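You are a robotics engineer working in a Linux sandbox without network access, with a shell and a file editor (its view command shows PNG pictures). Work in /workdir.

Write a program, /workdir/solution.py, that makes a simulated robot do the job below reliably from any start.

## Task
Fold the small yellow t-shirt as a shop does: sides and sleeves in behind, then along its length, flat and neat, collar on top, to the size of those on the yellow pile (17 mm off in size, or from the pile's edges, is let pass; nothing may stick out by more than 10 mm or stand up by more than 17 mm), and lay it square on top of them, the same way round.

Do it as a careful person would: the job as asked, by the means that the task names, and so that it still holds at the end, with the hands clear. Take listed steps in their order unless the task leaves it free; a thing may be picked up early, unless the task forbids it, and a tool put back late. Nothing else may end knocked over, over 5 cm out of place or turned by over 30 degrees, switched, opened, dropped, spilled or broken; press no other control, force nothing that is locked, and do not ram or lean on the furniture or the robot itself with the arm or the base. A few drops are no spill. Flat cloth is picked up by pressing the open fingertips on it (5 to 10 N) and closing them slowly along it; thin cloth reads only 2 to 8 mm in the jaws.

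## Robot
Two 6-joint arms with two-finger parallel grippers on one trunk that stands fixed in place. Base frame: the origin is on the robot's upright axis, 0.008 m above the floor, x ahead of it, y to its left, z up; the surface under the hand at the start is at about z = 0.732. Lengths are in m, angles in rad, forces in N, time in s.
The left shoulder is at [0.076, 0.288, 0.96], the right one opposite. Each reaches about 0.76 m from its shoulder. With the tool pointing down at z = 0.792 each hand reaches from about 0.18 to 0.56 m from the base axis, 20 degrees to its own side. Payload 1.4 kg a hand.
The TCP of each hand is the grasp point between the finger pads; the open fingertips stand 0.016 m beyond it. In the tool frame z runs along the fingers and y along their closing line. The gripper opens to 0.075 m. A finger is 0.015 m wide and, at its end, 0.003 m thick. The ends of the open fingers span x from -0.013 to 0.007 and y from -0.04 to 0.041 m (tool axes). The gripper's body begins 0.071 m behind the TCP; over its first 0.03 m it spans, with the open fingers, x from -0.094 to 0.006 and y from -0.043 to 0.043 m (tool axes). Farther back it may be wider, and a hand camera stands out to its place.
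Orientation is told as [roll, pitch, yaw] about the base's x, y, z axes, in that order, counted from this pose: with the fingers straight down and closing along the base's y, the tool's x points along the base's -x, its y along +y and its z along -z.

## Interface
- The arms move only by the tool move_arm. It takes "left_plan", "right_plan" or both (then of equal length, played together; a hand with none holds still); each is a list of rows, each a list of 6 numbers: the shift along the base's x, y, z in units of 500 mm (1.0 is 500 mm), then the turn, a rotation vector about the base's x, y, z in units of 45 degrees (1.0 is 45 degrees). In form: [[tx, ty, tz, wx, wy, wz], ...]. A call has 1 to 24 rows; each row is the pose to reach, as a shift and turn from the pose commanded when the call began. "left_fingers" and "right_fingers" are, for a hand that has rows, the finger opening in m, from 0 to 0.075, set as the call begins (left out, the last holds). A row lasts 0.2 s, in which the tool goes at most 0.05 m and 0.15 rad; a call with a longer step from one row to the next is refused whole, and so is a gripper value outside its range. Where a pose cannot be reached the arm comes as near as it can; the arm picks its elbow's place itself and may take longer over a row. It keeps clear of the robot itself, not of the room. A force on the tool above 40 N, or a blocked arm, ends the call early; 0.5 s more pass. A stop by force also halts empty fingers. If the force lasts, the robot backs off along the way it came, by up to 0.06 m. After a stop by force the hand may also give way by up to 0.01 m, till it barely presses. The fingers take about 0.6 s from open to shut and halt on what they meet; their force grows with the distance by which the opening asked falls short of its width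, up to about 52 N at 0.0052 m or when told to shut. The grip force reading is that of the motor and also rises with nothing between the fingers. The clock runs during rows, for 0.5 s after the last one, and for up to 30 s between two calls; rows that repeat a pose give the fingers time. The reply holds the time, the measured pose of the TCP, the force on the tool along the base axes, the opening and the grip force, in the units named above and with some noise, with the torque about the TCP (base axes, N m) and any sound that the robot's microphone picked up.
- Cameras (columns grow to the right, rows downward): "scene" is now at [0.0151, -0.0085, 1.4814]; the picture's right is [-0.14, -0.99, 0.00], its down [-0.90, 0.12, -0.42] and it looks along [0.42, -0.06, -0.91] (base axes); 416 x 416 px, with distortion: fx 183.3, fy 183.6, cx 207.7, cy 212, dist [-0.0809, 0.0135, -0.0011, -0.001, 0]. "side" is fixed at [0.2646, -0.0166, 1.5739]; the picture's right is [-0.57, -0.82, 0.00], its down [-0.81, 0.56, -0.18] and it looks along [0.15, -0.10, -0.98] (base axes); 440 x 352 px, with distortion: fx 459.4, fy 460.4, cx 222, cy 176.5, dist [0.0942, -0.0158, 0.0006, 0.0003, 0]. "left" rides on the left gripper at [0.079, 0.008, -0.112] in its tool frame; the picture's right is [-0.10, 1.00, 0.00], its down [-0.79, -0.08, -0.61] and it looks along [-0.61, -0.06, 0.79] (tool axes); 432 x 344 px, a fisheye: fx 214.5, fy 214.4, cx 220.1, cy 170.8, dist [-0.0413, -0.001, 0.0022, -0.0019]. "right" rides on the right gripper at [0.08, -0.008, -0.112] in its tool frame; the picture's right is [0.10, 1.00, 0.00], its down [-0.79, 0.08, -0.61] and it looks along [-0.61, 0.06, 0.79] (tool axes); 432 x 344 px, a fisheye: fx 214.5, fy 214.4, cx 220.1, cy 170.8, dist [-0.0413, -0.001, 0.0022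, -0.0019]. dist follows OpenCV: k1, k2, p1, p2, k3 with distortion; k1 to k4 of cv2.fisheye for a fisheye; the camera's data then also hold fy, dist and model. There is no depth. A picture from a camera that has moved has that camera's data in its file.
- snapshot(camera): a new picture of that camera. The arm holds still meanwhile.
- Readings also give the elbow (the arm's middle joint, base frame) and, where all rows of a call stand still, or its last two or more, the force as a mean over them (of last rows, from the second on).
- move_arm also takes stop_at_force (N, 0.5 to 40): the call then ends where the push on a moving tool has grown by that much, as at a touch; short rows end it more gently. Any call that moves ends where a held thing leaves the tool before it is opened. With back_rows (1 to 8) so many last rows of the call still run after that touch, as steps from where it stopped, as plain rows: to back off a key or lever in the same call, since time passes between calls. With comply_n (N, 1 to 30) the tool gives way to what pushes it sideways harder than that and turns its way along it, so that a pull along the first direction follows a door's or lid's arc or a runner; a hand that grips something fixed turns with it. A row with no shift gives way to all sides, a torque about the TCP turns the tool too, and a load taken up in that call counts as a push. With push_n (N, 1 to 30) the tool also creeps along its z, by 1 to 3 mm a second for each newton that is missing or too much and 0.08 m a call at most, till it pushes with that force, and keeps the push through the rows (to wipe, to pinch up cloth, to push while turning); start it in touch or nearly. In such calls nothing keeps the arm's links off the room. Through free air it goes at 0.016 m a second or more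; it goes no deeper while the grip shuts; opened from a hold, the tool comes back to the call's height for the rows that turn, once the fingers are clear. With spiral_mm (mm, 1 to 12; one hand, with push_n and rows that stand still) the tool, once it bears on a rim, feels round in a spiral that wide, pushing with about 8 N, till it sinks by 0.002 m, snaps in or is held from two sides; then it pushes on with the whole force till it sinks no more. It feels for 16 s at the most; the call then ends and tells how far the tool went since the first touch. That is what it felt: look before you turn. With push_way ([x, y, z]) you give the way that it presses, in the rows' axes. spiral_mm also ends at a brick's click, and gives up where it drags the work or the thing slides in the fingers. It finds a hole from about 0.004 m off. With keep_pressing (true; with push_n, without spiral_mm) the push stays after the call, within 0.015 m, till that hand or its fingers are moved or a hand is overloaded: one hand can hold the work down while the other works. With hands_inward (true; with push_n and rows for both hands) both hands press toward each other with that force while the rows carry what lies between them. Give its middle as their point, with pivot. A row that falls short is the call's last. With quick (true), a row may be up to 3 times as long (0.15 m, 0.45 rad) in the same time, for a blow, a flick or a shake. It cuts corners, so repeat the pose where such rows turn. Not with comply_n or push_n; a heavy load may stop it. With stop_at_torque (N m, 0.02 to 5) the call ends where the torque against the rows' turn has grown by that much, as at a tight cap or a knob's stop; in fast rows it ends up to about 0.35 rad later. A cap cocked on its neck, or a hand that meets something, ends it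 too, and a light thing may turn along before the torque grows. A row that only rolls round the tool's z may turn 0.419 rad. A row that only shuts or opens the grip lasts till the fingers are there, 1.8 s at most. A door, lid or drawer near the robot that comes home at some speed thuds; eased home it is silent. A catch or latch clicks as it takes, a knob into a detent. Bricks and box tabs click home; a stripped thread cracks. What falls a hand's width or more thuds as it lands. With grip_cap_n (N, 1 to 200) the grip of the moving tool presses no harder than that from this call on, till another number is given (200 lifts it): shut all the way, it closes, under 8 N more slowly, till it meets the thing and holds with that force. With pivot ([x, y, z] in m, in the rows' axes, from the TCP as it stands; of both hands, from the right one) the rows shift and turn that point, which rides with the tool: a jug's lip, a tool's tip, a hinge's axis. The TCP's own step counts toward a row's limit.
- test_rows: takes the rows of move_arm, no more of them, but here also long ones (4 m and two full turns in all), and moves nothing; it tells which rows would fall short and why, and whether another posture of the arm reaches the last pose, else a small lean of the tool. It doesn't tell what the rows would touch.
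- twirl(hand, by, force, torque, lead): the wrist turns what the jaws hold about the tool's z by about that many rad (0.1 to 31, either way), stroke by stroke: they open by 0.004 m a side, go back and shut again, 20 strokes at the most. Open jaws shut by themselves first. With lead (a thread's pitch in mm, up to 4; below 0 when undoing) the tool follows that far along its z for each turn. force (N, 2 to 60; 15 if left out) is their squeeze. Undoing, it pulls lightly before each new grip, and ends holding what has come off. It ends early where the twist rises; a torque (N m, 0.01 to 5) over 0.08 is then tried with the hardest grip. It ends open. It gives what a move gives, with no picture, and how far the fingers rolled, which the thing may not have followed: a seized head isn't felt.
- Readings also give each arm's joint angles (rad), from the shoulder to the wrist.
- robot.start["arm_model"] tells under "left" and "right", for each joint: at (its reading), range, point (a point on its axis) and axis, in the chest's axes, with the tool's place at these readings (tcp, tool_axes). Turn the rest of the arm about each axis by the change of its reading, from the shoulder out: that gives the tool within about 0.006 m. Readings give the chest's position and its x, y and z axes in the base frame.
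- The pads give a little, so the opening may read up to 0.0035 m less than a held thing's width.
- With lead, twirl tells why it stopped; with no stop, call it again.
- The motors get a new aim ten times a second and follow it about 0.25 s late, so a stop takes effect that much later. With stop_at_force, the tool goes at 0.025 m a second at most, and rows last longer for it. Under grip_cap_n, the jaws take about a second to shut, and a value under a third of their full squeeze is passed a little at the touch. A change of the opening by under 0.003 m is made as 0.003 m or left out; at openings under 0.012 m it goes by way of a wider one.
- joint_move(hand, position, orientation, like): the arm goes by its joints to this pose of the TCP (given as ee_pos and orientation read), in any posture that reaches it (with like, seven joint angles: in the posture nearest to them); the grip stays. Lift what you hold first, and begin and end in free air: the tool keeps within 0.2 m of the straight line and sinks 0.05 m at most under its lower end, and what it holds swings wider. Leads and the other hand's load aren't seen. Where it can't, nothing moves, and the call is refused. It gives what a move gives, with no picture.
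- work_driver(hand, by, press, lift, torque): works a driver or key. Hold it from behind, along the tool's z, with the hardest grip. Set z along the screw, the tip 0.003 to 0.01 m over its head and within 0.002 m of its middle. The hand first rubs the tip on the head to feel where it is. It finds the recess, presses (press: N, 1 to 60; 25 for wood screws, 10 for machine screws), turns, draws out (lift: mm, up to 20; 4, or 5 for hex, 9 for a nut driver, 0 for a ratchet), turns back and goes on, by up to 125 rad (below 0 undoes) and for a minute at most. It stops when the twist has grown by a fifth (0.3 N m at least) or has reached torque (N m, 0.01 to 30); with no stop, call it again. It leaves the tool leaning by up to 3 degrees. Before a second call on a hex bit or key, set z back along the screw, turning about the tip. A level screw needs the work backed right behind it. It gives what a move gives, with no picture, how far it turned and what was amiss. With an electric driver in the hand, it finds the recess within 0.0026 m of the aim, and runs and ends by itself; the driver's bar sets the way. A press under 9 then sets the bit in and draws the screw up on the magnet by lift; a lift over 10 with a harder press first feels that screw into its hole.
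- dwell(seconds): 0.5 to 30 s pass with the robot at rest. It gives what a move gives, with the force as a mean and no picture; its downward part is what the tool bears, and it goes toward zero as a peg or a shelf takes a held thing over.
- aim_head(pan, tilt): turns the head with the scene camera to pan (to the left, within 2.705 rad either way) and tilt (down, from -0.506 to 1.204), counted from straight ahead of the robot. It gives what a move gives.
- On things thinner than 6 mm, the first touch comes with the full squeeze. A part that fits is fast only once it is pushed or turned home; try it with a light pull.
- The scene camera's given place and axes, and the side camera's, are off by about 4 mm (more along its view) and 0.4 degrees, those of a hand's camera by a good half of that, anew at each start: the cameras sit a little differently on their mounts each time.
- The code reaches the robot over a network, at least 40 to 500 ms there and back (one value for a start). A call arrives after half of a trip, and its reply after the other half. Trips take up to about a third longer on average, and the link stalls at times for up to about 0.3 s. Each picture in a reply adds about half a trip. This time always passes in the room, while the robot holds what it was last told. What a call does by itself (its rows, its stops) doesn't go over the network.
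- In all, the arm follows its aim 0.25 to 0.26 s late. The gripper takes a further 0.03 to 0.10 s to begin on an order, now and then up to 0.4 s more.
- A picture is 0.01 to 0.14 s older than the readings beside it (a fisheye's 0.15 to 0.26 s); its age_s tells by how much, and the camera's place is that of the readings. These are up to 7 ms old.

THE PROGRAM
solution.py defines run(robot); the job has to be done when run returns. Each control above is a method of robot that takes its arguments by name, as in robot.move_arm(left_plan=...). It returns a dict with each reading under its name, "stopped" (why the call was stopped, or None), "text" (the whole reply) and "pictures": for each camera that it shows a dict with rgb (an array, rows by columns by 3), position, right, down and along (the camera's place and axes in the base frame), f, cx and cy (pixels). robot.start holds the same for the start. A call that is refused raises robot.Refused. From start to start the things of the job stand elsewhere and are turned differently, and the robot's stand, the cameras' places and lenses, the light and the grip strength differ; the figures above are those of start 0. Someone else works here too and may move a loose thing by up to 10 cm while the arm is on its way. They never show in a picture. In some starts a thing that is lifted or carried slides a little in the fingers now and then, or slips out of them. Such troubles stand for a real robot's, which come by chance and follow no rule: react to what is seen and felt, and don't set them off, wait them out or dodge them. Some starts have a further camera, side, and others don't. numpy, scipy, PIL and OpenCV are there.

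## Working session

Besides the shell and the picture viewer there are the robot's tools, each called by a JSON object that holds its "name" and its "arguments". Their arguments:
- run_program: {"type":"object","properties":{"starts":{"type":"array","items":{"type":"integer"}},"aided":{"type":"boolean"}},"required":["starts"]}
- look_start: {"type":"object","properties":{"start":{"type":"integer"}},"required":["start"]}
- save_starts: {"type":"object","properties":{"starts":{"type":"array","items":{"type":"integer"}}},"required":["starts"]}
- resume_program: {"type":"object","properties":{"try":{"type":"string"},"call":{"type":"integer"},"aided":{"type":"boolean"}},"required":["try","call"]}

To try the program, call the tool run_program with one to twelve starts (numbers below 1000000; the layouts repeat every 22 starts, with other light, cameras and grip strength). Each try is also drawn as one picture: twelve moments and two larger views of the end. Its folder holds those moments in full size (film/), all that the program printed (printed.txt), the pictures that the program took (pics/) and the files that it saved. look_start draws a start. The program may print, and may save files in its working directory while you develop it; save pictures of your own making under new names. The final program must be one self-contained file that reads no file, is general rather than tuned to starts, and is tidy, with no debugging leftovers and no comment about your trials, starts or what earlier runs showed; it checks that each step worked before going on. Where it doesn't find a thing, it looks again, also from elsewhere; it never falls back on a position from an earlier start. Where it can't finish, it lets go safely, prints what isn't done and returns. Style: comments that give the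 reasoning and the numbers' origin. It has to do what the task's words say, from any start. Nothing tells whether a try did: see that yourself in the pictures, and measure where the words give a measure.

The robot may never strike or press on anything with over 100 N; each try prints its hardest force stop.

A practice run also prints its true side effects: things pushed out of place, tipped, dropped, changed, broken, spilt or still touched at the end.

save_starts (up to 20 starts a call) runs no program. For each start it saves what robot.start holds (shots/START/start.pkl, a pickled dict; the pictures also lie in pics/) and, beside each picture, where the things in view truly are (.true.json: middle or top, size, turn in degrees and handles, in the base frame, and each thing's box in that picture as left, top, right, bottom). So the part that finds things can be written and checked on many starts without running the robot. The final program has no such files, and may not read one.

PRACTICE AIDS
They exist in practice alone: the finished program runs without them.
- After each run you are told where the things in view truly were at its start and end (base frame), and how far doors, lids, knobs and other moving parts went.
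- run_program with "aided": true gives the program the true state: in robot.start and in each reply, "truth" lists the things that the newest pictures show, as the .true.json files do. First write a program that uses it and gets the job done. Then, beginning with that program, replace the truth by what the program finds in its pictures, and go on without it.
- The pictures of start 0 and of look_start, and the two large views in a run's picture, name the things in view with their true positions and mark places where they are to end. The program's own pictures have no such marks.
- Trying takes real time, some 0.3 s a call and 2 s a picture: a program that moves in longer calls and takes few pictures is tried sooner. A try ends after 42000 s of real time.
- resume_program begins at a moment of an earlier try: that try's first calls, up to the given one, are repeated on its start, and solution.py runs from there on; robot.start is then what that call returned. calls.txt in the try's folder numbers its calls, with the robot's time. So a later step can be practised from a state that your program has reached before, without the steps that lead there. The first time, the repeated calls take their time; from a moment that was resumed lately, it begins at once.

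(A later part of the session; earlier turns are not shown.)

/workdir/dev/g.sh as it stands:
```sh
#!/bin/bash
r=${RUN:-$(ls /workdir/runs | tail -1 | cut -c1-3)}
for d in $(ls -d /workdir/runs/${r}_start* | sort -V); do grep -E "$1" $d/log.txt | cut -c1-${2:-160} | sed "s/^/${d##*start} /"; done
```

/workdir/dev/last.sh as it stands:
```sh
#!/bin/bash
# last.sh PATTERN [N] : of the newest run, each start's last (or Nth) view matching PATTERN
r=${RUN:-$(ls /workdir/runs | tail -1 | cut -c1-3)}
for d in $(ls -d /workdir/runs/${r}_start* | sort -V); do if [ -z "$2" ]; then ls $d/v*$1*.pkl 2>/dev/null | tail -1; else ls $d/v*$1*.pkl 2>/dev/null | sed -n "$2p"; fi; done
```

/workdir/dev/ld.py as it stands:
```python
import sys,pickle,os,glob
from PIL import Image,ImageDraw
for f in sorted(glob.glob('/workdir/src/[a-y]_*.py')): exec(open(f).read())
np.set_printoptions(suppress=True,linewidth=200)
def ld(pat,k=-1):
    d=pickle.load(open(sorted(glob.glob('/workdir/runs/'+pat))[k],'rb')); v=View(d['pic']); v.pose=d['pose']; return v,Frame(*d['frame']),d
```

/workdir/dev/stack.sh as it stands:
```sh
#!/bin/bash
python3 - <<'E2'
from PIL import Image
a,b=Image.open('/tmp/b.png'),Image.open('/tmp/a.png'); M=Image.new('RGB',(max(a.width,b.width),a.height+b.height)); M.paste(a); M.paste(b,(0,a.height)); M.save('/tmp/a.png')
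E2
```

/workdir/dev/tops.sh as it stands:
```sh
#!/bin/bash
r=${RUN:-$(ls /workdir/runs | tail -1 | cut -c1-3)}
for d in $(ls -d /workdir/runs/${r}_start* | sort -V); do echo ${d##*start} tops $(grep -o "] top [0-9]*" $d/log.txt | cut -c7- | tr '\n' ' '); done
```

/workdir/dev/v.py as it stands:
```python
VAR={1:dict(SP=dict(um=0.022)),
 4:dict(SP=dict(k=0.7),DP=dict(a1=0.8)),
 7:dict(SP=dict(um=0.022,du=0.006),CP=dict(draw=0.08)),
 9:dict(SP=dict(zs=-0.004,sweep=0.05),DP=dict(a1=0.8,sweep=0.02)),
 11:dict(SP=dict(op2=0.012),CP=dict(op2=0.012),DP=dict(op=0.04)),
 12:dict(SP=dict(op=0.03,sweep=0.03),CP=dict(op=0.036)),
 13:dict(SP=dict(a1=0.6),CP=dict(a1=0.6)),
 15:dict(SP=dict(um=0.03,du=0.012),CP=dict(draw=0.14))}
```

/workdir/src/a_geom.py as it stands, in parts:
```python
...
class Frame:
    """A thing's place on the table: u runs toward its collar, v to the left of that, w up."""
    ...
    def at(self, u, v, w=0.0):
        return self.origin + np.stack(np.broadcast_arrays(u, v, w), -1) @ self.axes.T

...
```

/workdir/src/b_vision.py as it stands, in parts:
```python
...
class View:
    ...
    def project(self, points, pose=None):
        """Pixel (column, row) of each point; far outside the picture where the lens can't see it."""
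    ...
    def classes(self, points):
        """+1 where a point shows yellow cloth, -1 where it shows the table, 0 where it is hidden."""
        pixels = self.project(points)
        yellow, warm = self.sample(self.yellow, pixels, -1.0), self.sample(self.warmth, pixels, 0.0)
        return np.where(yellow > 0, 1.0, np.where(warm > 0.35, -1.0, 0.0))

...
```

```bash
cd /workdir; dev/g.sh "RES (FAIL|SAY)" 170; dev/tops.sh; W=135 python3 dev/top.py $(dev/last.sh "t_packet") / $(dev/last.sh right_laid)
```

```text
0 RES SAY Something has been moved; looking again.
0 RES FAIL AttributeError("'bool' object has no attribute 'local'") | run:1123 main:1127 fold_sides:891
1 RES FAIL Trouble("the folded shirt's ends can't be made out") | run:1123 main:1127 lay_on_pile:1033 bring_beside_pile:1016 measure_packet:989
4 RES SAY A pinch missed; looking again.
4 RES SAY Something has been moved; looking again.
4 RES SAY Something has been moved; looking again.
4 RES FAIL Trouble("the shirt's folded sides can't be made out") | run:1123 main:1127 lay_on_pile:1033 bring_beside_pile:1016 measure_packet:992 __init__:318
7 RES SAY Something has been moved; looking again.
7 RES SAY Something has been moved; looking again.
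7 RES SAY Something has been moved; looking again.
7 RES SAY Something has been moved; looking again.
7 RES SAY Something has been moved; looking again.
7 RES SAY Something has been moved; looking again.
7 RES FAIL Trouble('the shoulders could not be picked up') | run:1123 main:1127 fold_length:974
10 RES SAY Something has been moved; looking again.
10 RES SAY Something has been moved; looking again.
10 RES SAY Something has been moved; looking again.
10 RES SAY Something has been moved; looking again.
10 RES SAY Something has been moved; looking again.
10 RES SAY Something has been moved; looking again.
10 RES FAIL Trouble('the shoulders could not be picked up') | run:1123 main:1127 fold_length:974
11 RES FAIL Trouble("the folded shirt's ends can't be made out") | run:1123 main:1127 lay_on_pile:1033 bring_beside_pile:1016 measure_packet:989
12 RES SAY Something has been moved; looking again.
12 RES SAY Something has been moved; looking again.
12 RES SAY Something has been moved; looking again.
12 RES SAY Something has been moved; looking again.
12 RES SAY Something has been moved; looking again.
12 RES SAY Something has been moved; looking again.
12 RES SAY Something has been moved; looking again.
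12 RES FAIL Trouble('the folded shirt could not be brought beside the pile') | run:1123 main:1127 lay_on_pile:1033 bring_beside_pile:1023
13 RES SAY A pinch missed; looking again.
15 RES SAY Something has been moved; looking again.
15 RES FAIL AttributeError("'bool' object has no attribute 'local'") | run:1123 main:1127 fold_sides:891
20 RES SAY Something has been moved; looking again.
20 RES SAY Something has been moved; looking again.
20 RES SAY Something has been moved; looking again.
20 RES SAY Something has been moved; looking again.
20 RES SAY Something has been moved; looking again.
20 RES SAY Something has been moved; looking again.
20 RES FAIL Trouble('the right sleeve could not be picked up') | run:1123 main:1127 fold_sides:883
0 tops 16 16 16 31 37 37 37
1 tops 13 13 13 24 34 34 33 33 33 32 32 32 32 132 53 42
4 tops 14 14 14 30 40 40 38 38 38 37 37 129 53 48 48 48 48 48
6 tops 13 13 13 11 11 11 11 23 36 36 36 36 36 33 33 124 67 43 43 42 42 41 41 47
7 tops 14 14 14 28 34 34 34 33 33 33 33 33 33 33 33 33 33 33 33
9 tops 15 15 15 29 36 36 35 35 35 131 56 42 42 42 42 41 41 39
10 tops 14 14 14 12 12 12 12 24 32 32 34 32 32 32 32 32 32 32 32 32 32 32 32
11 tops 14 14 14 31 37 37 36 39 39 136 68 44 44 44 44 44
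12 tops 12 12 12 11 11 11 11 11 11 26 30 30 30 29 29 122 52 43 43 44 44 44 44 44 44 44 44 44 44
13 tops 12 12 12 29 26 26 25 33 33 32 32 32 32 31 31 125 53 48 48 47 47 46 46 39
15 tops 13 13 13 28 36 36 36
20 tops 14 14 14 14 14 14 14 14 14 14 14 14 14
```

View /tmp/a.png

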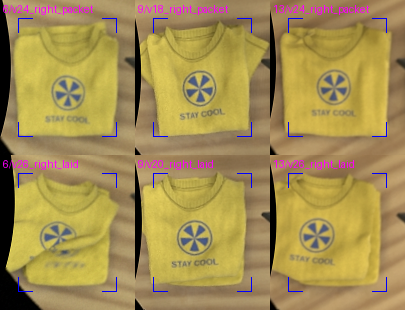

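```bash
cd /workdir && dev/g.sh "RES (pinched|edge)" | sed 's/RES //' | awk '!s[$1$2$3]++' | grep -E "^(0|1|4|6|7|9|11) " | awk '$2!="edge" || !e[$1]++'; dev/g.sh "RES strip" | awk '!s[$1]++' | sed 's/RES //'; cat > dev/t2.py <<'EOF'
exec(open('/workdir/dev/ld.py').read())
ims=[]
for s,pat in ((20,'side'),(7,None),(12,'turn')):
    fs=sorted(glob.glob(f'/workdir/runs/029_start{s}/v*scene*.pkl'))[-2:]
    (a,F,_),(b,_,_)=[ld(f[14:]) for f in fs]
    grid = Frame(0,0,F.origin[2],0).at(np.arange(0.85,0.15,-0.003)[:,None],np.arange(0.6,-0.8,-0.003),0.01)
    ch=np.uint8(a.classes(grid)*b.classes(grid)<0); uv=b.project(grid).astype(np.float32); im=cv2.remap(b.lens['rgb'],uv[...,0],uv[...,1],1); im[ch>0]=(255,0,255); im[cv2.morphologyEx(ch,cv2.MORPH_OPEN,np.ones((4,4)))>0]=(0,0,255); ims.append(im)
Image.fromarray(np.hstack(ims)).save('/tmp/b.png')
EOF
python3 dev/t2.py; W=135 python3 dev/top.py $(dev/last.sh scene_strip 1); dev/stack.sh
```

```text
0 pinched -1 right 3.0 [-5 -18] -2.3 73 [317 -215 14]
0 edge [97 105 81 87 91] 56 [327 -2]
1 pinched -1 left 3.1 [2 -22] -1.8 58 [311 -206 10]
1 edge [66 71 71 71 72] 55 [327 -2]
1 pinched 1 left 2.6 [-2 16] 2.6 71 [315 217 14]
4 pinched -1 right 3.2 [-8 -15] -2.4 74 [320 -218 15]
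4 edge [90 118 86 87 93] 48 [329 -1]
4 pinched 1 left 3.2 [-5 12] 2.7 40 [321 221 16]
6 pinched -1 right 3.0 [-5 -12] -1.8 70 [320 -221 14]
6 edge [75 81 83 87 93] 57 [329 -1]
6 pinched 1 left 3.0 [-9 12] 2.4 64 [322 222 15]
7 pinched -1 right 3.2 [-6 -15] -2.1 80 [319 -220 13]
7 edge [100 104 81 85 91] 56 [328 -3]
7 pinched 1 left 3.2 [-2 14] 2.2 67 [315 219 16]
9 pinched -1 right 3.0 [-13 -17] -3.0 62 [326 -218 16]
9 edge [105 94 81 86 91] 57 [331 -1]
9 pinched 1 left 3.0 [-11 14] 2.9 56 [326 219 16]
11 pinched -1 right 3.2 [-5 -13] -1.8 77 [318 -220 16]
11 edge [101 100 82 85 90] 57 [328 -2]
11 pinched 1 left 3.2 [-1 14] 2.2 56 [313 221 15]
1 strip [149 164] [74 112 70 79 91] [69 78 81 80 76] [412 8]
4 strip [203 175] [99 122 92 89 89] [119 106 81 87 93] [408 3]
6 strip [157 180] [79 83 83 88 93] [74 83 86 87 88] [416 1]
7 strip [155 182] [92 120 83 87 92] [93 103 84 88 91] [410 5]
9 strip [159 181] [102 107 84 88 91] [96 94 85 89 90] [418 2]
10 strip [156 191] [90 120 86 90 96] [76 82 88 91 94] [416 -3]
11 strip [200 162] [65 102 79 82 90] [94 118 89 85 81] [410 -4]
12 strip [158 188] [78 84 85 90 96] [79 82 87 91 94] [412 2]
13 strip [189 193] [91 96 98 96 90] [100 94 93 97 105] [398 -29]
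```

View /tmp/a.png

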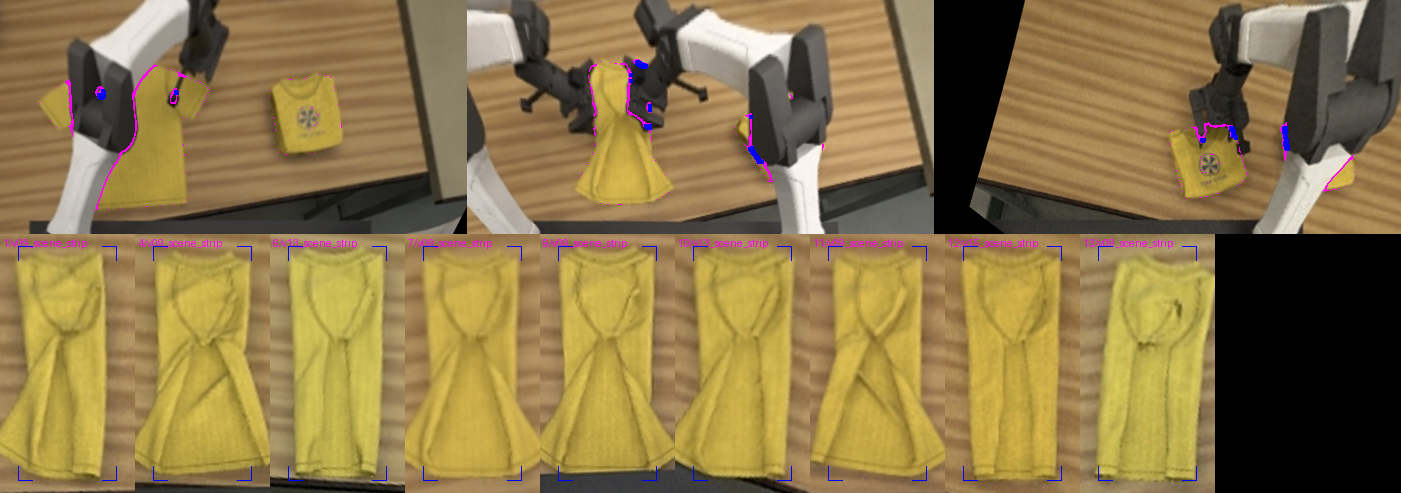

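```bash
cd /workdir && wc -l src/*.py dev/hooks.py dev/v.py && cat src/a_geom.py src/b_vision.py
```

```text
  137 src/a_geom.py
  316 src/b_vision.py
  146 src/c_rig.py
  119 src/d_cal.py
   83 src/e_hand.py
  173 src/f_fold.py
   77 src/g_place.py
   76 dev/hooks.py
    8 dev/v.py
 1135 total
import cv2
import numpy as np
from scipy.ndimage import map_coordinates
from scipy.optimize import minimize
from scipy.spatial.transform import Rotation


class Trouble(Exception):
    """A step failed in a way that the program cannot put right."""


# ---------------------------------------------------------------------------
# Geometry and the arms' kinematics
# ---------------------------------------------------------------------------

HANDS = ("left", "right")
SIDE = {"left": 1.0, "right": -1.0}
OTHER = {"left": "right", "right": "left"}
UP = np.array([0.0, 0.0, 1.0])
DOWN = np.diag([-1.0, 1.0, -1.0])       # the tool's axes at orientation [0, 0, 0]
TIP = np.array([0.001, 0.0, 0.016])     # between the fingers' pointed ends, in tool axes

# Lengths and ranges are those of arm_model, written for the six moving joints:
# swing, shoulder, elbow, wrist pitch, wrist yaw, roll.
UPPER_ARM, FOREARM, WRIST = 0.264, np.array([0.245, 0.0, 0.06]), 0.074
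HAND = np.array([0.1663, 0.0, -0.044])
FLANGE = np.array([[0.0, 0.0, 1.0], [0.0, 1.0, 0.0], [-1.0, 0.0, 0.0]])
JOINT_LOW = np.array([-2.5, -1.536, 0.035, -1.536, -1.536, -2.059])
JOINT_HIGH = np.array([2.5, 2.059, 3.054, 1.536, 1.536, 2.059])


def rot_x(a):
    c, s = np.cos(a), np.sin(a)
    return np.array([[1, 0, 0], [0, c, -s], [0, s, c]])


def rot_y(a):
    c, s = np.cos(a), np.sin(a)
    return np.array([[c, 0, s], [0, 1, 0], [-s, 0, c]])


def rot_z(a):
    c, s = np.cos(a), np.sin(a)
    return np.array([[c, -s, 0], [s, c, 0], [0, 0, 1]])


def rot(vector):
    return cv2.Rodrigues(np.asarray(vector, float))[0]


def rot_vector(matrix):
    return Rotation.from_matrix(matrix).as_rotvec()


def unit(v):
    return v / np.linalg.norm(v, axis=-1, keepdims=True).clip(1e-12)


def wrap(angle):
    return (angle + np.pi) % (2 * np.pi) - np.pi


def box_distance(points, half):
    """Distance from a box of these half sizes round the origin; below 0 inside it."""
    beyond = abs(points) - half
    return np.linalg.norm(beyond.clip(0), axis=-1) + beyond.max(-1).clip(max=0)


def best_fit(misfit, x, outlier=np.inf, rounds=5):
    """Gauss-Newton least squares in which misfits beyond outlier count for little."""
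    x = np.array(x, float)
    for _ in range(rounds):
        r = misfit(x)
        slope = np.stack([(misfit(x + step) - r) / 1e-6 for step in 1e-6 * np.eye(len(x))], 1)
        weight = 1 / np.sqrt(1 + (r / outlier) ** 2)
        x = x - np.linalg.lstsq(slope * weight[:, None], r * weight, rcond=1e-6)[0]
    return x, misfit(x)


def shoulder(hand):
    return np.array([0.06, 0.3 * SIDE[hand], 0.96])


def bearing(hand, point):
    x, y, _ = point - shoulder(hand)
    return np.arctan2(y, x)


def by_nearness(point):
    return HANDS if point[1] > 0 else HANDS[::-1]


def forward(hand, q):
    """The arm's joints (shoulder, elbow, wrist pitch, wrist centre), TCP and tool axes."""
    swing = rot_z(q[0])
    upper = swing @ rot_y(q[1])
    fore = upper @ rot_y(q[2] - np.pi / 2)
    wrist = fore @ rot_y(q[3])
    flange = wrist @ rot_z(q[4]) @ rot_x(q[5])
    joints = shoulder(hand) + np.cumsum(
        [0.02 * swing[:, 0], UPPER_ARM * upper[:, 2], fore @ FOREARM, WRIST * wrist[:, 0]], axis=0)
    return joints, joints[3] + flange @ HAND, flange @ FLANGE


def inverse(hand, tcp, axes):
    """Joint angles for a TCP pose, and the margins (rad) to the arm's limits; below 0: out of reach."""
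    flange = axes @ FLANGE.T
    centre = tcp - flange @ HAND - shoulder(hand)
    swing = np.arctan2(centre[1], centre[0])
    m = rot_z(-swing) @ flange
    pitch = np.arctan2(-m[2, 0], m[0, 0])
    out = np.hypot(centre[0], centre[1]) - 0.02 - WRIST * np.cos(pitch)
    up = centre[2] + WRIST * np.sin(pitch)
    fore, span = np.hypot(FOREARM[0], FOREARM[2]), np.hypot(out, up)
    bend = np.arccos(np.clip((span**2 - UPPER_ARM**2 - fore**2) / (2 * UPPER_ARM * fore), -1, 1))
    lift = np.arctan2(out, up) - np.arctan2(fore * np.sin(bend), UPPER_ARM + fore * np.cos(bend))
    elbow = bend + np.arctan2(FOREARM[2], FOREARM[0])
    q = np.array([swing, lift, elbow, pitch - lift - elbow + np.pi / 2,
                  np.arcsin(np.clip(m[1, 0], -1, 1)), np.arctan2(-m[1, 2], m[1, 1])])
    # A centimetre short of the stretched arm counts like 0.1 rad short of a stop.
    return q, np.concatenate([q - JOINT_LOW, JOINT_HIGH - q, [10 * (UPPER_ARM + fore - span)]])


class Frame:
    """A thing's place on the table: u runs toward its collar, v to the left of that, w up."""

    def __init__(self, x, y, z, yaw):
        self.origin, self.yaw, self.axes = np.array([x, y, z], float), yaw, rot_z(yaw)

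    def at(self, u, v, w=0.0):
        return self.origin + np.stack(np.broadcast_arrays(u, v, w), -1) @ self.axes.T

    def local(self, points):
        return (points - self.origin) @ self.axes

    def moved(self, u, v, turn=0.0, w=0.0):
        return Frame(*self.at(u, v, w), self.yaw + turn)


# ---------------------------------------------------------------------------
# Pictures
# ---------------------------------------------------------------------------

# The flat shirt's pattern (u from the hem, v from the middle; measured in a picture
# from above): hem corner, armpit, the cuff's two ends, shoulder seam, collar.
HALF_PATTERN = [(-0.002, 0.167), (0.259, 0.168), (0.247, 0.204), (0.338, 0.262), (0.352, 0.246),
                (0.393, 0.176), (0.406, 0.149), (0.437, 0.071), (0.451, 0.054), (0.438, 0.031)]
NECK = 0.4345           # u of the neck opening's middle
CLOTH_EDGE = 0.003      # height of the flat shirt's visible edge over the table
# The same for a shirt of the pile, from its middle: fold, side, shoulder, collar.
HALF_FOLDED = [(-0.105, 0.055), (-0.098, 0.081), (-0.06, 0.087), (0.08, 0.0885), (0.088, 0.083),
               (0.094, 0.0625), (0.107, 0.048), (0.098, 0.028)]


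def mirrored(half, neck):
    return np.array(half + [(neck, 0.0)] + [(u, -v) for u, v in half[::-1]])


PATTERN, FOLDED = mirrored(HALF_PATTERN, NECK), mirrored(HALF_FOLDED, 0.0955)
STRIP = mirrored([(0.0, 0.09), (0.43, 0.09)] + HALF_PATTERN[-3:], NECK)     # with both sides folded in


def outline_points(polygon, step=0.008):
    """Points along a clockwise polygon, and its outward normals there."""
    points, normals = [], []
    for a, b in zip(polygon, np.roll(polygon, -1, 0)):
        count = max(1, int(np.linalg.norm(b - a) / step))
        along = unit(b - a)
        points += [a + (b - a) * (k + 0.5) / count for k in range(count)]
        normals += [(-along[1], along[0])] * count
    return np.array(points), np.array(normals)


class View:
    """A picture, its camera's pose (columns of axes: right, down, along) and its colour classes."""

    def __init__(self, picture):
        self.lens = picture
        self.rgb = np.asarray(picture["rgb"], np.float32)
        self.told = (np.array(picture["position"], float),
                     np.array([picture[k] for k in ("right", "down", "along")], float).T)
        self.pose = self.told
        # Logarithms make the measures blind to brightness; the offset calms dark, grainy pixels.
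        red, green, blue = np.moveaxis(np.log(cv2.GaussianBlur(self.rgb, (0, 0), 0.6) + 12), -1, 0)
        self.warmth = red - blue                # cloth and wood; not the grey robot or room
        tint = 2 * green - red - blue           # cloth about 0.63, wood about 0.15
        warm = tint[self.warmth > 0.35]
        cloth, wood = warm[warm > 0.4], warm[warm <= 0.4]
        level = (np.median(cloth) + np.median(wood)) / 2 if min(len(cloth), len(wood)) > 300 else 0.4
        self.yellow = tint - level              # above 0 on yellow cloth

    def project(self, points, pose=None):
        """Pixel (column, row) of each point; far outside the picture where the lens can't see it."""
        position, axes = pose or self.pose
        x, y, z = np.moveaxis((points - position) @ axes, -1, 0)
        k = self.lens["dist"]
        radius = np.hypot(x, y).clip(1e-9)
        angle = np.arctan2(radius, z)
        if self.lens["model"] == "fisheye":
            t = angle**2
            scale = angle * (1 + t * (k[0] + t * (k[1] + t * (k[2] + t * k[3])))) / radius
            col, row, seen = x * scale, y * scale, angle < 1.35
        else:
            a, b = x / z.clip(0.02), y / z.clip(0.02)
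            t = a * a + b * b
            scale = 1 + t * (k[0] + t * (k[1] + t * k[4]))
            col = a * scale + 2 * k[2] * a * b + k[3] * (t + 2 * a * a)
            row = b * scale + k[2] * (t + 2 * b * b) + 2 * k[3] * a * b
            seen = angle < 1.08
        pixels = np.stack([self.lens["f"] * col + self.lens["cx"], self.lens["fy"] * row + self.lens["cy"]], -1)
        return np.where(seen[..., None], pixels, -1e3)

    @staticmethod
    def sample(image, pixels, outside=np.nan):
        return map_coordinates(image, [pixels[..., 1], pixels[..., 0]], order=1, cval=outside)

    def classes(self, points):
        """+1 where a point shows yellow cloth, -1 where it shows the table, 0 where it is hidden."""
        pixels = self.project(points)
        yellow, warm = self.sample(self.yellow, pixels, -1.0), self.sample(self.warmth, pixels, 0.0)
        return np.where(yellow > 0, 1.0, np.where(warm > 0.35, -1.0, 0.0))

    def edges(self, points, normals, reach):
        """Look across a predicted outline, reach pixels each way, for where cloth gives way to table.

        Returns the points that have such an edge, the edge's pixels and its normals in the picture.
        """
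        pixels = self.project(points)
        along = self.project(points + 0.001 * np.cross(UP, normals)) - pixels
        across = unit(along[:, ::-1] * [-1, 1])
        across *= np.sign(np.sum((self.project(points + 0.001 * normals) - pixels) * across, 1))[:, None]
        steps = np.arange(-reach, reach + 0.1, 0.5)
        line = self.sample(self.yellow, pixels[:, None] + steps[:, None] * across[:, None])
        cost = np.where((line[:, :-1] > 0) & (line[:, 1:] <= 0), abs(steps[:-1]), np.inf)
        found = pixels + (steps[cost.argmin(1)] + 0.25)[:, None] * across
        good = np.isfinite(cost.min(1)) & (self.sample(self.warmth, found + 3 * across, 0.0) > 0.35)
        good &= (self.sample(self.yellow, found + 3 * across) < 0) & (self.sample(self.yellow, found - 3 * across) > 0)
        points, found, across = points[good], found[good], across[good]
        # Blur mixes colours linearly, so the share of cloth colour summed across the edge
        # places it to a fraction of a pixel however sharp the camera is.
        steps = np.linspace(-2.5, 2.5, 11)
        line = self.sample(self.rgb @ np.float32([-1, 2, -1]), found[:, None] + steps[:, None] * across[:, None], 0.0)
        share = ((line - line[:, -1:]) / (line[:, :1] - line[:, -1:]).clip(1.0)).clip(-0.2, 1.2)
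        return points, found + (0.5 * share.sum(1) - 2.75)[:, None] * across, across

    def trace(self, frame, a, b, height, reach=0.035):
        """The cloth's edge (u, v) within reach of the line from a to b, with the table to that line's left."""
        share = np.linspace(0, 1, 2 + int(np.linalg.norm(np.subtract(b, a)) / 0.005))[:, None]
        points = frame.at(*(a + share * np.subtract(b, a)).T, height)
        normal = unit(np.cross(UP, points[-1] - points[0]))
        pixels = np.median(np.linalg.norm(self.project(points + reach * normal) - self.project(points), axis=1))
        points, found, across = self.edges(points, np.tile(normal, (len(points), 1)), np.clip(round(pixels), 3, 60))
        for _ in range(2):
            pixels = self.project(points)
            per_metre = np.sum((self.project(points + 0.001 * normal) - pixels) * across, 1) / 0.001
            points = points + (np.sum((found - pixels) * across, 1) / per_metre)[:, None] * normal
        return frame.local(points)[:, :2]


def on_table(frame, polygon, height):
    """A polygon's outline points and normals, laid out in a frame."""
    points, normals = outline_points(polygon)
    return frame.at(*points.T, height), frame.at(*normals.T) - frame.origin


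def fit_outline(view, polygon, frame, height, reaches=(8, 4, 3), height_known=True):
    """Shift and turn a frame until the polygon lies on the cloth's edges. Also the share that does."""
    total = len(outline_points(polygon)[0])
    for reach in reaches:
        points, found, across = view.edges(*on_table(frame, polygon, height), reach)
        if len(points) < 0.2 * total:
            return frame, 0.0
        local = frame.local(points)

        def misfit(x):
            return np.sum((view.project(frame.moved(*x).at(*local.T)) - found) * across, 1)

        x, rest = best_fit(misfit, np.zeros(3 if height_known else 4), outlier=reach / 4)
        frame = frame.moved(*x)
    return frame, np.sum(abs(rest) < reach / 3) / total


def search(view, polygon, guess, height, span=0.15, turn=0.6, cell=0.006):
    """Try a polygon at every place within span of a guess, and every turn within turn; returns the best frame."""
    middle = np.array([(polygon[:, 0].min() + polygon[:, 0].max()) / 2, 0.0])
    half = 5 + int(np.linalg.norm(polygon - middle, axis=1).max() / cell)
    grid = cell * np.arange(-half - int(span / cell), half + int(span / cell) + 1)
    around = Frame(*guess.at(*middle), 0.0)
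    seen = view.classes(around.at(grid[:, None], grid, height)).astype(np.float32)
    best = (-np.inf,)
    for yaw in guess.yaw + 0.06 * np.arange(-int(turn / 0.06), int(turn / 0.06) + 1):
        corners = (polygon - middle) @ rot_z(yaw)[:2, :2].T / cell + half
        inside = cv2.fillPoly(np.zeros((2 * half + 1,) * 2, np.float32), [np.int32(corners[:, ::-1].round())], 1.0)
        # Cloth inside the polygon and table in a rim round it both count for it.
        score = cv2.matchTemplate(seen, 2 * inside - cv2.dilate(inside, np.ones((9, 9))), cv2.TM_CCORR)
        i, j = np.unravel_index(score.argmax(), score.shape)
        best = max(best, (score[i, j], grid[i + half], grid[j + half], wrap(yaw)))
    return around.moved(*best[1:]).moved(-middle[0], 0.0)


def fit_line(along, across):
    """Slope and offset of a straight edge, little swayed by a bulge or a rounded corner."""
    return best_fit(lambda x: np.polyval(x, along) - across, [0.0, np.median(across)], outlier=0.003)[0]


class Piece:
    """The shirt with its sides folded in, as traced in one picture.

    frame lies on its middle line. sides (by hand), near and far hold the (u, v) of its edges in that frame.
    """

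    def __init__(self, view, frame, near, far, height):
        for _ in range(2):
            ends = [(near + 0.015, 0.09), (far - 0.035, 0.09)]
            self.sides = {"left": view.trace(frame, *ends, height),
                          "right": view.trace(frame, *np.multiply(ends, [1, -1])[::-1], height)}
            if min(map(len, self.sides.values())) < 8:
                raise Trouble("the shirt's folded sides can't be made out")
            left, right = (fit_line(*self.sides[hand].T) for hand in HANDS)
            slope, offset = (left + right) / 2
            self.frame, frame = frame, frame.moved(0.0, offset, np.arctan(slope))
        self.view, self.widths = view, np.polyval(left - right, [ends[0][0], ends[1][0]])
        self.near = view.trace(self.frame, (near, -0.07), (near, 0.07), height)
        self.far = view.trace(self.frame, (far - 0.012, 0.08), (far - 0.012, -0.08), height)


def disturbed(before, after, table):
    """Whether cloth has come or gone between two pictures, over more than a blurred edge's width."""
    grid = Frame(0, 0, table, 0).at(np.arange(0.15, 0.85, 0.003)[:, None], np.arange(-0.8, 0.6, 0.003), 0.01)
    changed = np.uint8(before.classes(grid) * after.classes(grid) < 0)
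    return cv2.morphologyEx(changed, cv2.MORPH_OPEN, np.ones((4, 4))).sum() > 80


# ---------------------------------------------------------------------------
# Calibration
# ---------------------------------------------------------------------------

class Calibration:
    """Turns readings into true poses.

    The hands lie up to 2 cm and 6 degrees from where they are read, too much for pinching an edge.
    The flat shirt is a target of known shape that all cameras see, so one fit over a dozen pictures
    ties the head camera, both arms and the table together.
    """

    # Expected size of each error (m, rad). The camera mounts' are from the robot's description.
    HEAD_SPREAD = [0.004, 0.004, 0.006] + [0.007] * 3
    ARM_SPREAD = ([0.0025] * 3 + [0.005] * 3                    # the hand camera's mount
                  + [0.02, 0.005, 0.005, 0.01, 0.02]            # the arm's mount: shift and tilt
                  + [0.01, 0.03, 0.02, 0.07, 0.04, 0.05]        # the joints' zeros
                  + [0.02])                                     # the wrist's sag under the hand

    def __init__(self):
        self.table = 0.738      # "about 0.732", give or take a centimetre: only a first guess
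        self.errors = {"scene": np.zeros(6), "left": np.zeros(18), "right": np.zeros(18)}
        self.fingertips = []

    def true_pose(self, hand, tcp, axes, errors=None):
        """Where the TCP and tool axes are when they read so."""
        e = self.errors[hand] if errors is None else errors
        q = inverse(hand, tcp, axes)[0]
        _, model_tcp, model_axes = forward(hand, q)
        sag = e[17] * np.sin(q[4]) * np.cos(q[1] + q[2] + q[3])
        _, true_tcp, true_axes = forward(hand, q + e[11:17] + [0, 0, 0, 0, sag, 0])
        tilt = rot([e[9], e[10], 0.0])
        true_tcp = shoulder(hand) + e[6:9] + tilt @ (true_tcp - shoulder(hand))
        return tcp + true_tcp - model_tcp, tilt @ true_axes @ model_axes.T @ axes

    def command(self, hand, tip, axes):
        """The TCP pose to command so that the fingertips truly come to this pose."""
        goal = tip - axes @ TIP
        tcp, ask = goal, axes
        for _ in range(3):
            true_tcp, true_axes = self.true_pose(hand, tcp, ask)
            tcp, ask = tcp + goal - true_tcp, ask @ true_axes.T @ axes
        return tcp, rot(rot_vector(ask))

    def camera_pose(self, camera, view, reading, errors=None):
        e = self.errors[camera] if errors is None else errors
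        position, axes = view.told
        if camera in HANDS:
            true_tcp, true_axes = self.true_pose(camera, *reading, e)
            turn = true_axes @ reading[1].T
            position, axes = true_tcp + turn @ (position - reading[0]), turn @ axes
        return position + axes @ e[:3], axes @ rot(e[3:6])

    def note_fingertips(self, hand, view, reading):
        """Find the open fingers' dark ends in their camera's picture: they tell how it sits on the hand."""
        # The points of the two ends that stand highest in the picture, in tool axes.
        ends = reading[0] + np.array([[0.008, -0.0385, 0.0127], [0.008, 0.0385, 0.0127]]) @ reading[1].T
        found = []
        for col, row in view.project(ends, view.told).astype(int) - 16:
            patch = cv2.resize(view.rgb[row:row + 33, col:col + 33, 0], None, fx=4, fy=4, interpolation=cv2.INTER_CUBIC)
            dark = patch < (np.median(patch) + np.percentile(patch, 3)) / 2
            _, labels, stats, _ = cv2.connectedComponentsWithStats(np.uint8(dark))
            rows, cols = np.nonzero(labels == 1 + stats[1:, cv2.CC_STAT_AREA].argmax())
            if rows.min() == 0 or dark.mean() > 0.35:       # something else that is dark lies behind it
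                return
            found.append([col + cols[rows < rows.min() + 6].mean() / 4 - 0.375, row + rows.min() / 4 - 0.5])
        self.fingertips.append((hand, view, ends, np.array(found)))

    @staticmethod
    def match(view, shirt):
        """Move one camera freely until the pattern lies on the shirt; returns the edges found, or None."""
        points, normals = on_table(shirt, PATTERN, CLOTH_EDGE)
        position, axes = view.pose
        rim = np.stack([points - 0.012 * normals, points + 0.012 * normals])
        best = (-np.inf,)
        for a in np.arange(-0.2, 0.21, 0.025):
            for b in np.arange(-0.2, 0.21, 0.025):
                view.pose = position, axes @ rot([a, b, 0.0])
                inner, outer = view.classes(rim)
                best = max(best, (inner.sum() - outer.sum() - 50 * np.hypot(a, b), a, b))

        def pose(x):
            return position + x[:3], axes @ rot(x[3:])

        x = np.array([0, 0, 0, best[1], best[2], 0.0])
        for reach in (16, 12, 8, 5, 3):
            view.pose = pose(x)
            seen, found, across = view.edges(points, normals, reach)
            if len(seen) < 50:
                return None

            def misfit(x):
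                return np.append(np.sum((view.project(seen, pose(x)) - found) * across, 1), x[:3] / 0.02)

            x, rest = best_fit(misfit, x, outlier=reach / 4)
        close = abs(rest[:-3]) < 1.5
        return (shirt.local(seen[close]), found[close], across[close]) if close.mean() > 0.75 else None

    def solve(self, shots, shirt):
        """Fit all errors and the shirt's place to shots of (camera, view, reading, edges)."""
        parts = {"scene": slice(4, 10), "left": slice(10, 28), "right": slice(28, 46)}
        spread = np.array(self.HEAD_SPREAD + 2 * self.ARM_SPREAD)

        def misfit(x):
            frame, rows = Frame(*x[:4]), []
            for camera, view, reading, (local, found, across) in shots:
                pose = self.camera_pose(camera, view, reading, x[parts[camera]])
                # The head is stiff; a hand's pictures also carry the play in its joints.
                weight = 2.0 if camera == "scene" else 0.4
                rows.append(weight * np.sum((view.project(frame.at(*local.T), pose) - found) * across, 1))
            for hand, view, ends, found in self.fingertips:
                e, (position, axes) = x[parts[hand]], view.told
                rows.append((view.project(ends, (position + axes @ e[:3], axes @ rot(e[3:6]))) - found).ravel())
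            return np.concatenate(rows + [x[4:] / spread])

        start = np.concatenate([shirt.origin, [shirt.yaw]] + [self.errors[c] for c in parts])
        x, rest = best_fit(misfit, start, rounds=3)
        self.errors = {camera: x[part] for camera, part in parts.items()}
        self.table = x[2]
        return Frame(*x[:4]), np.sqrt(np.mean(rest**2))
```

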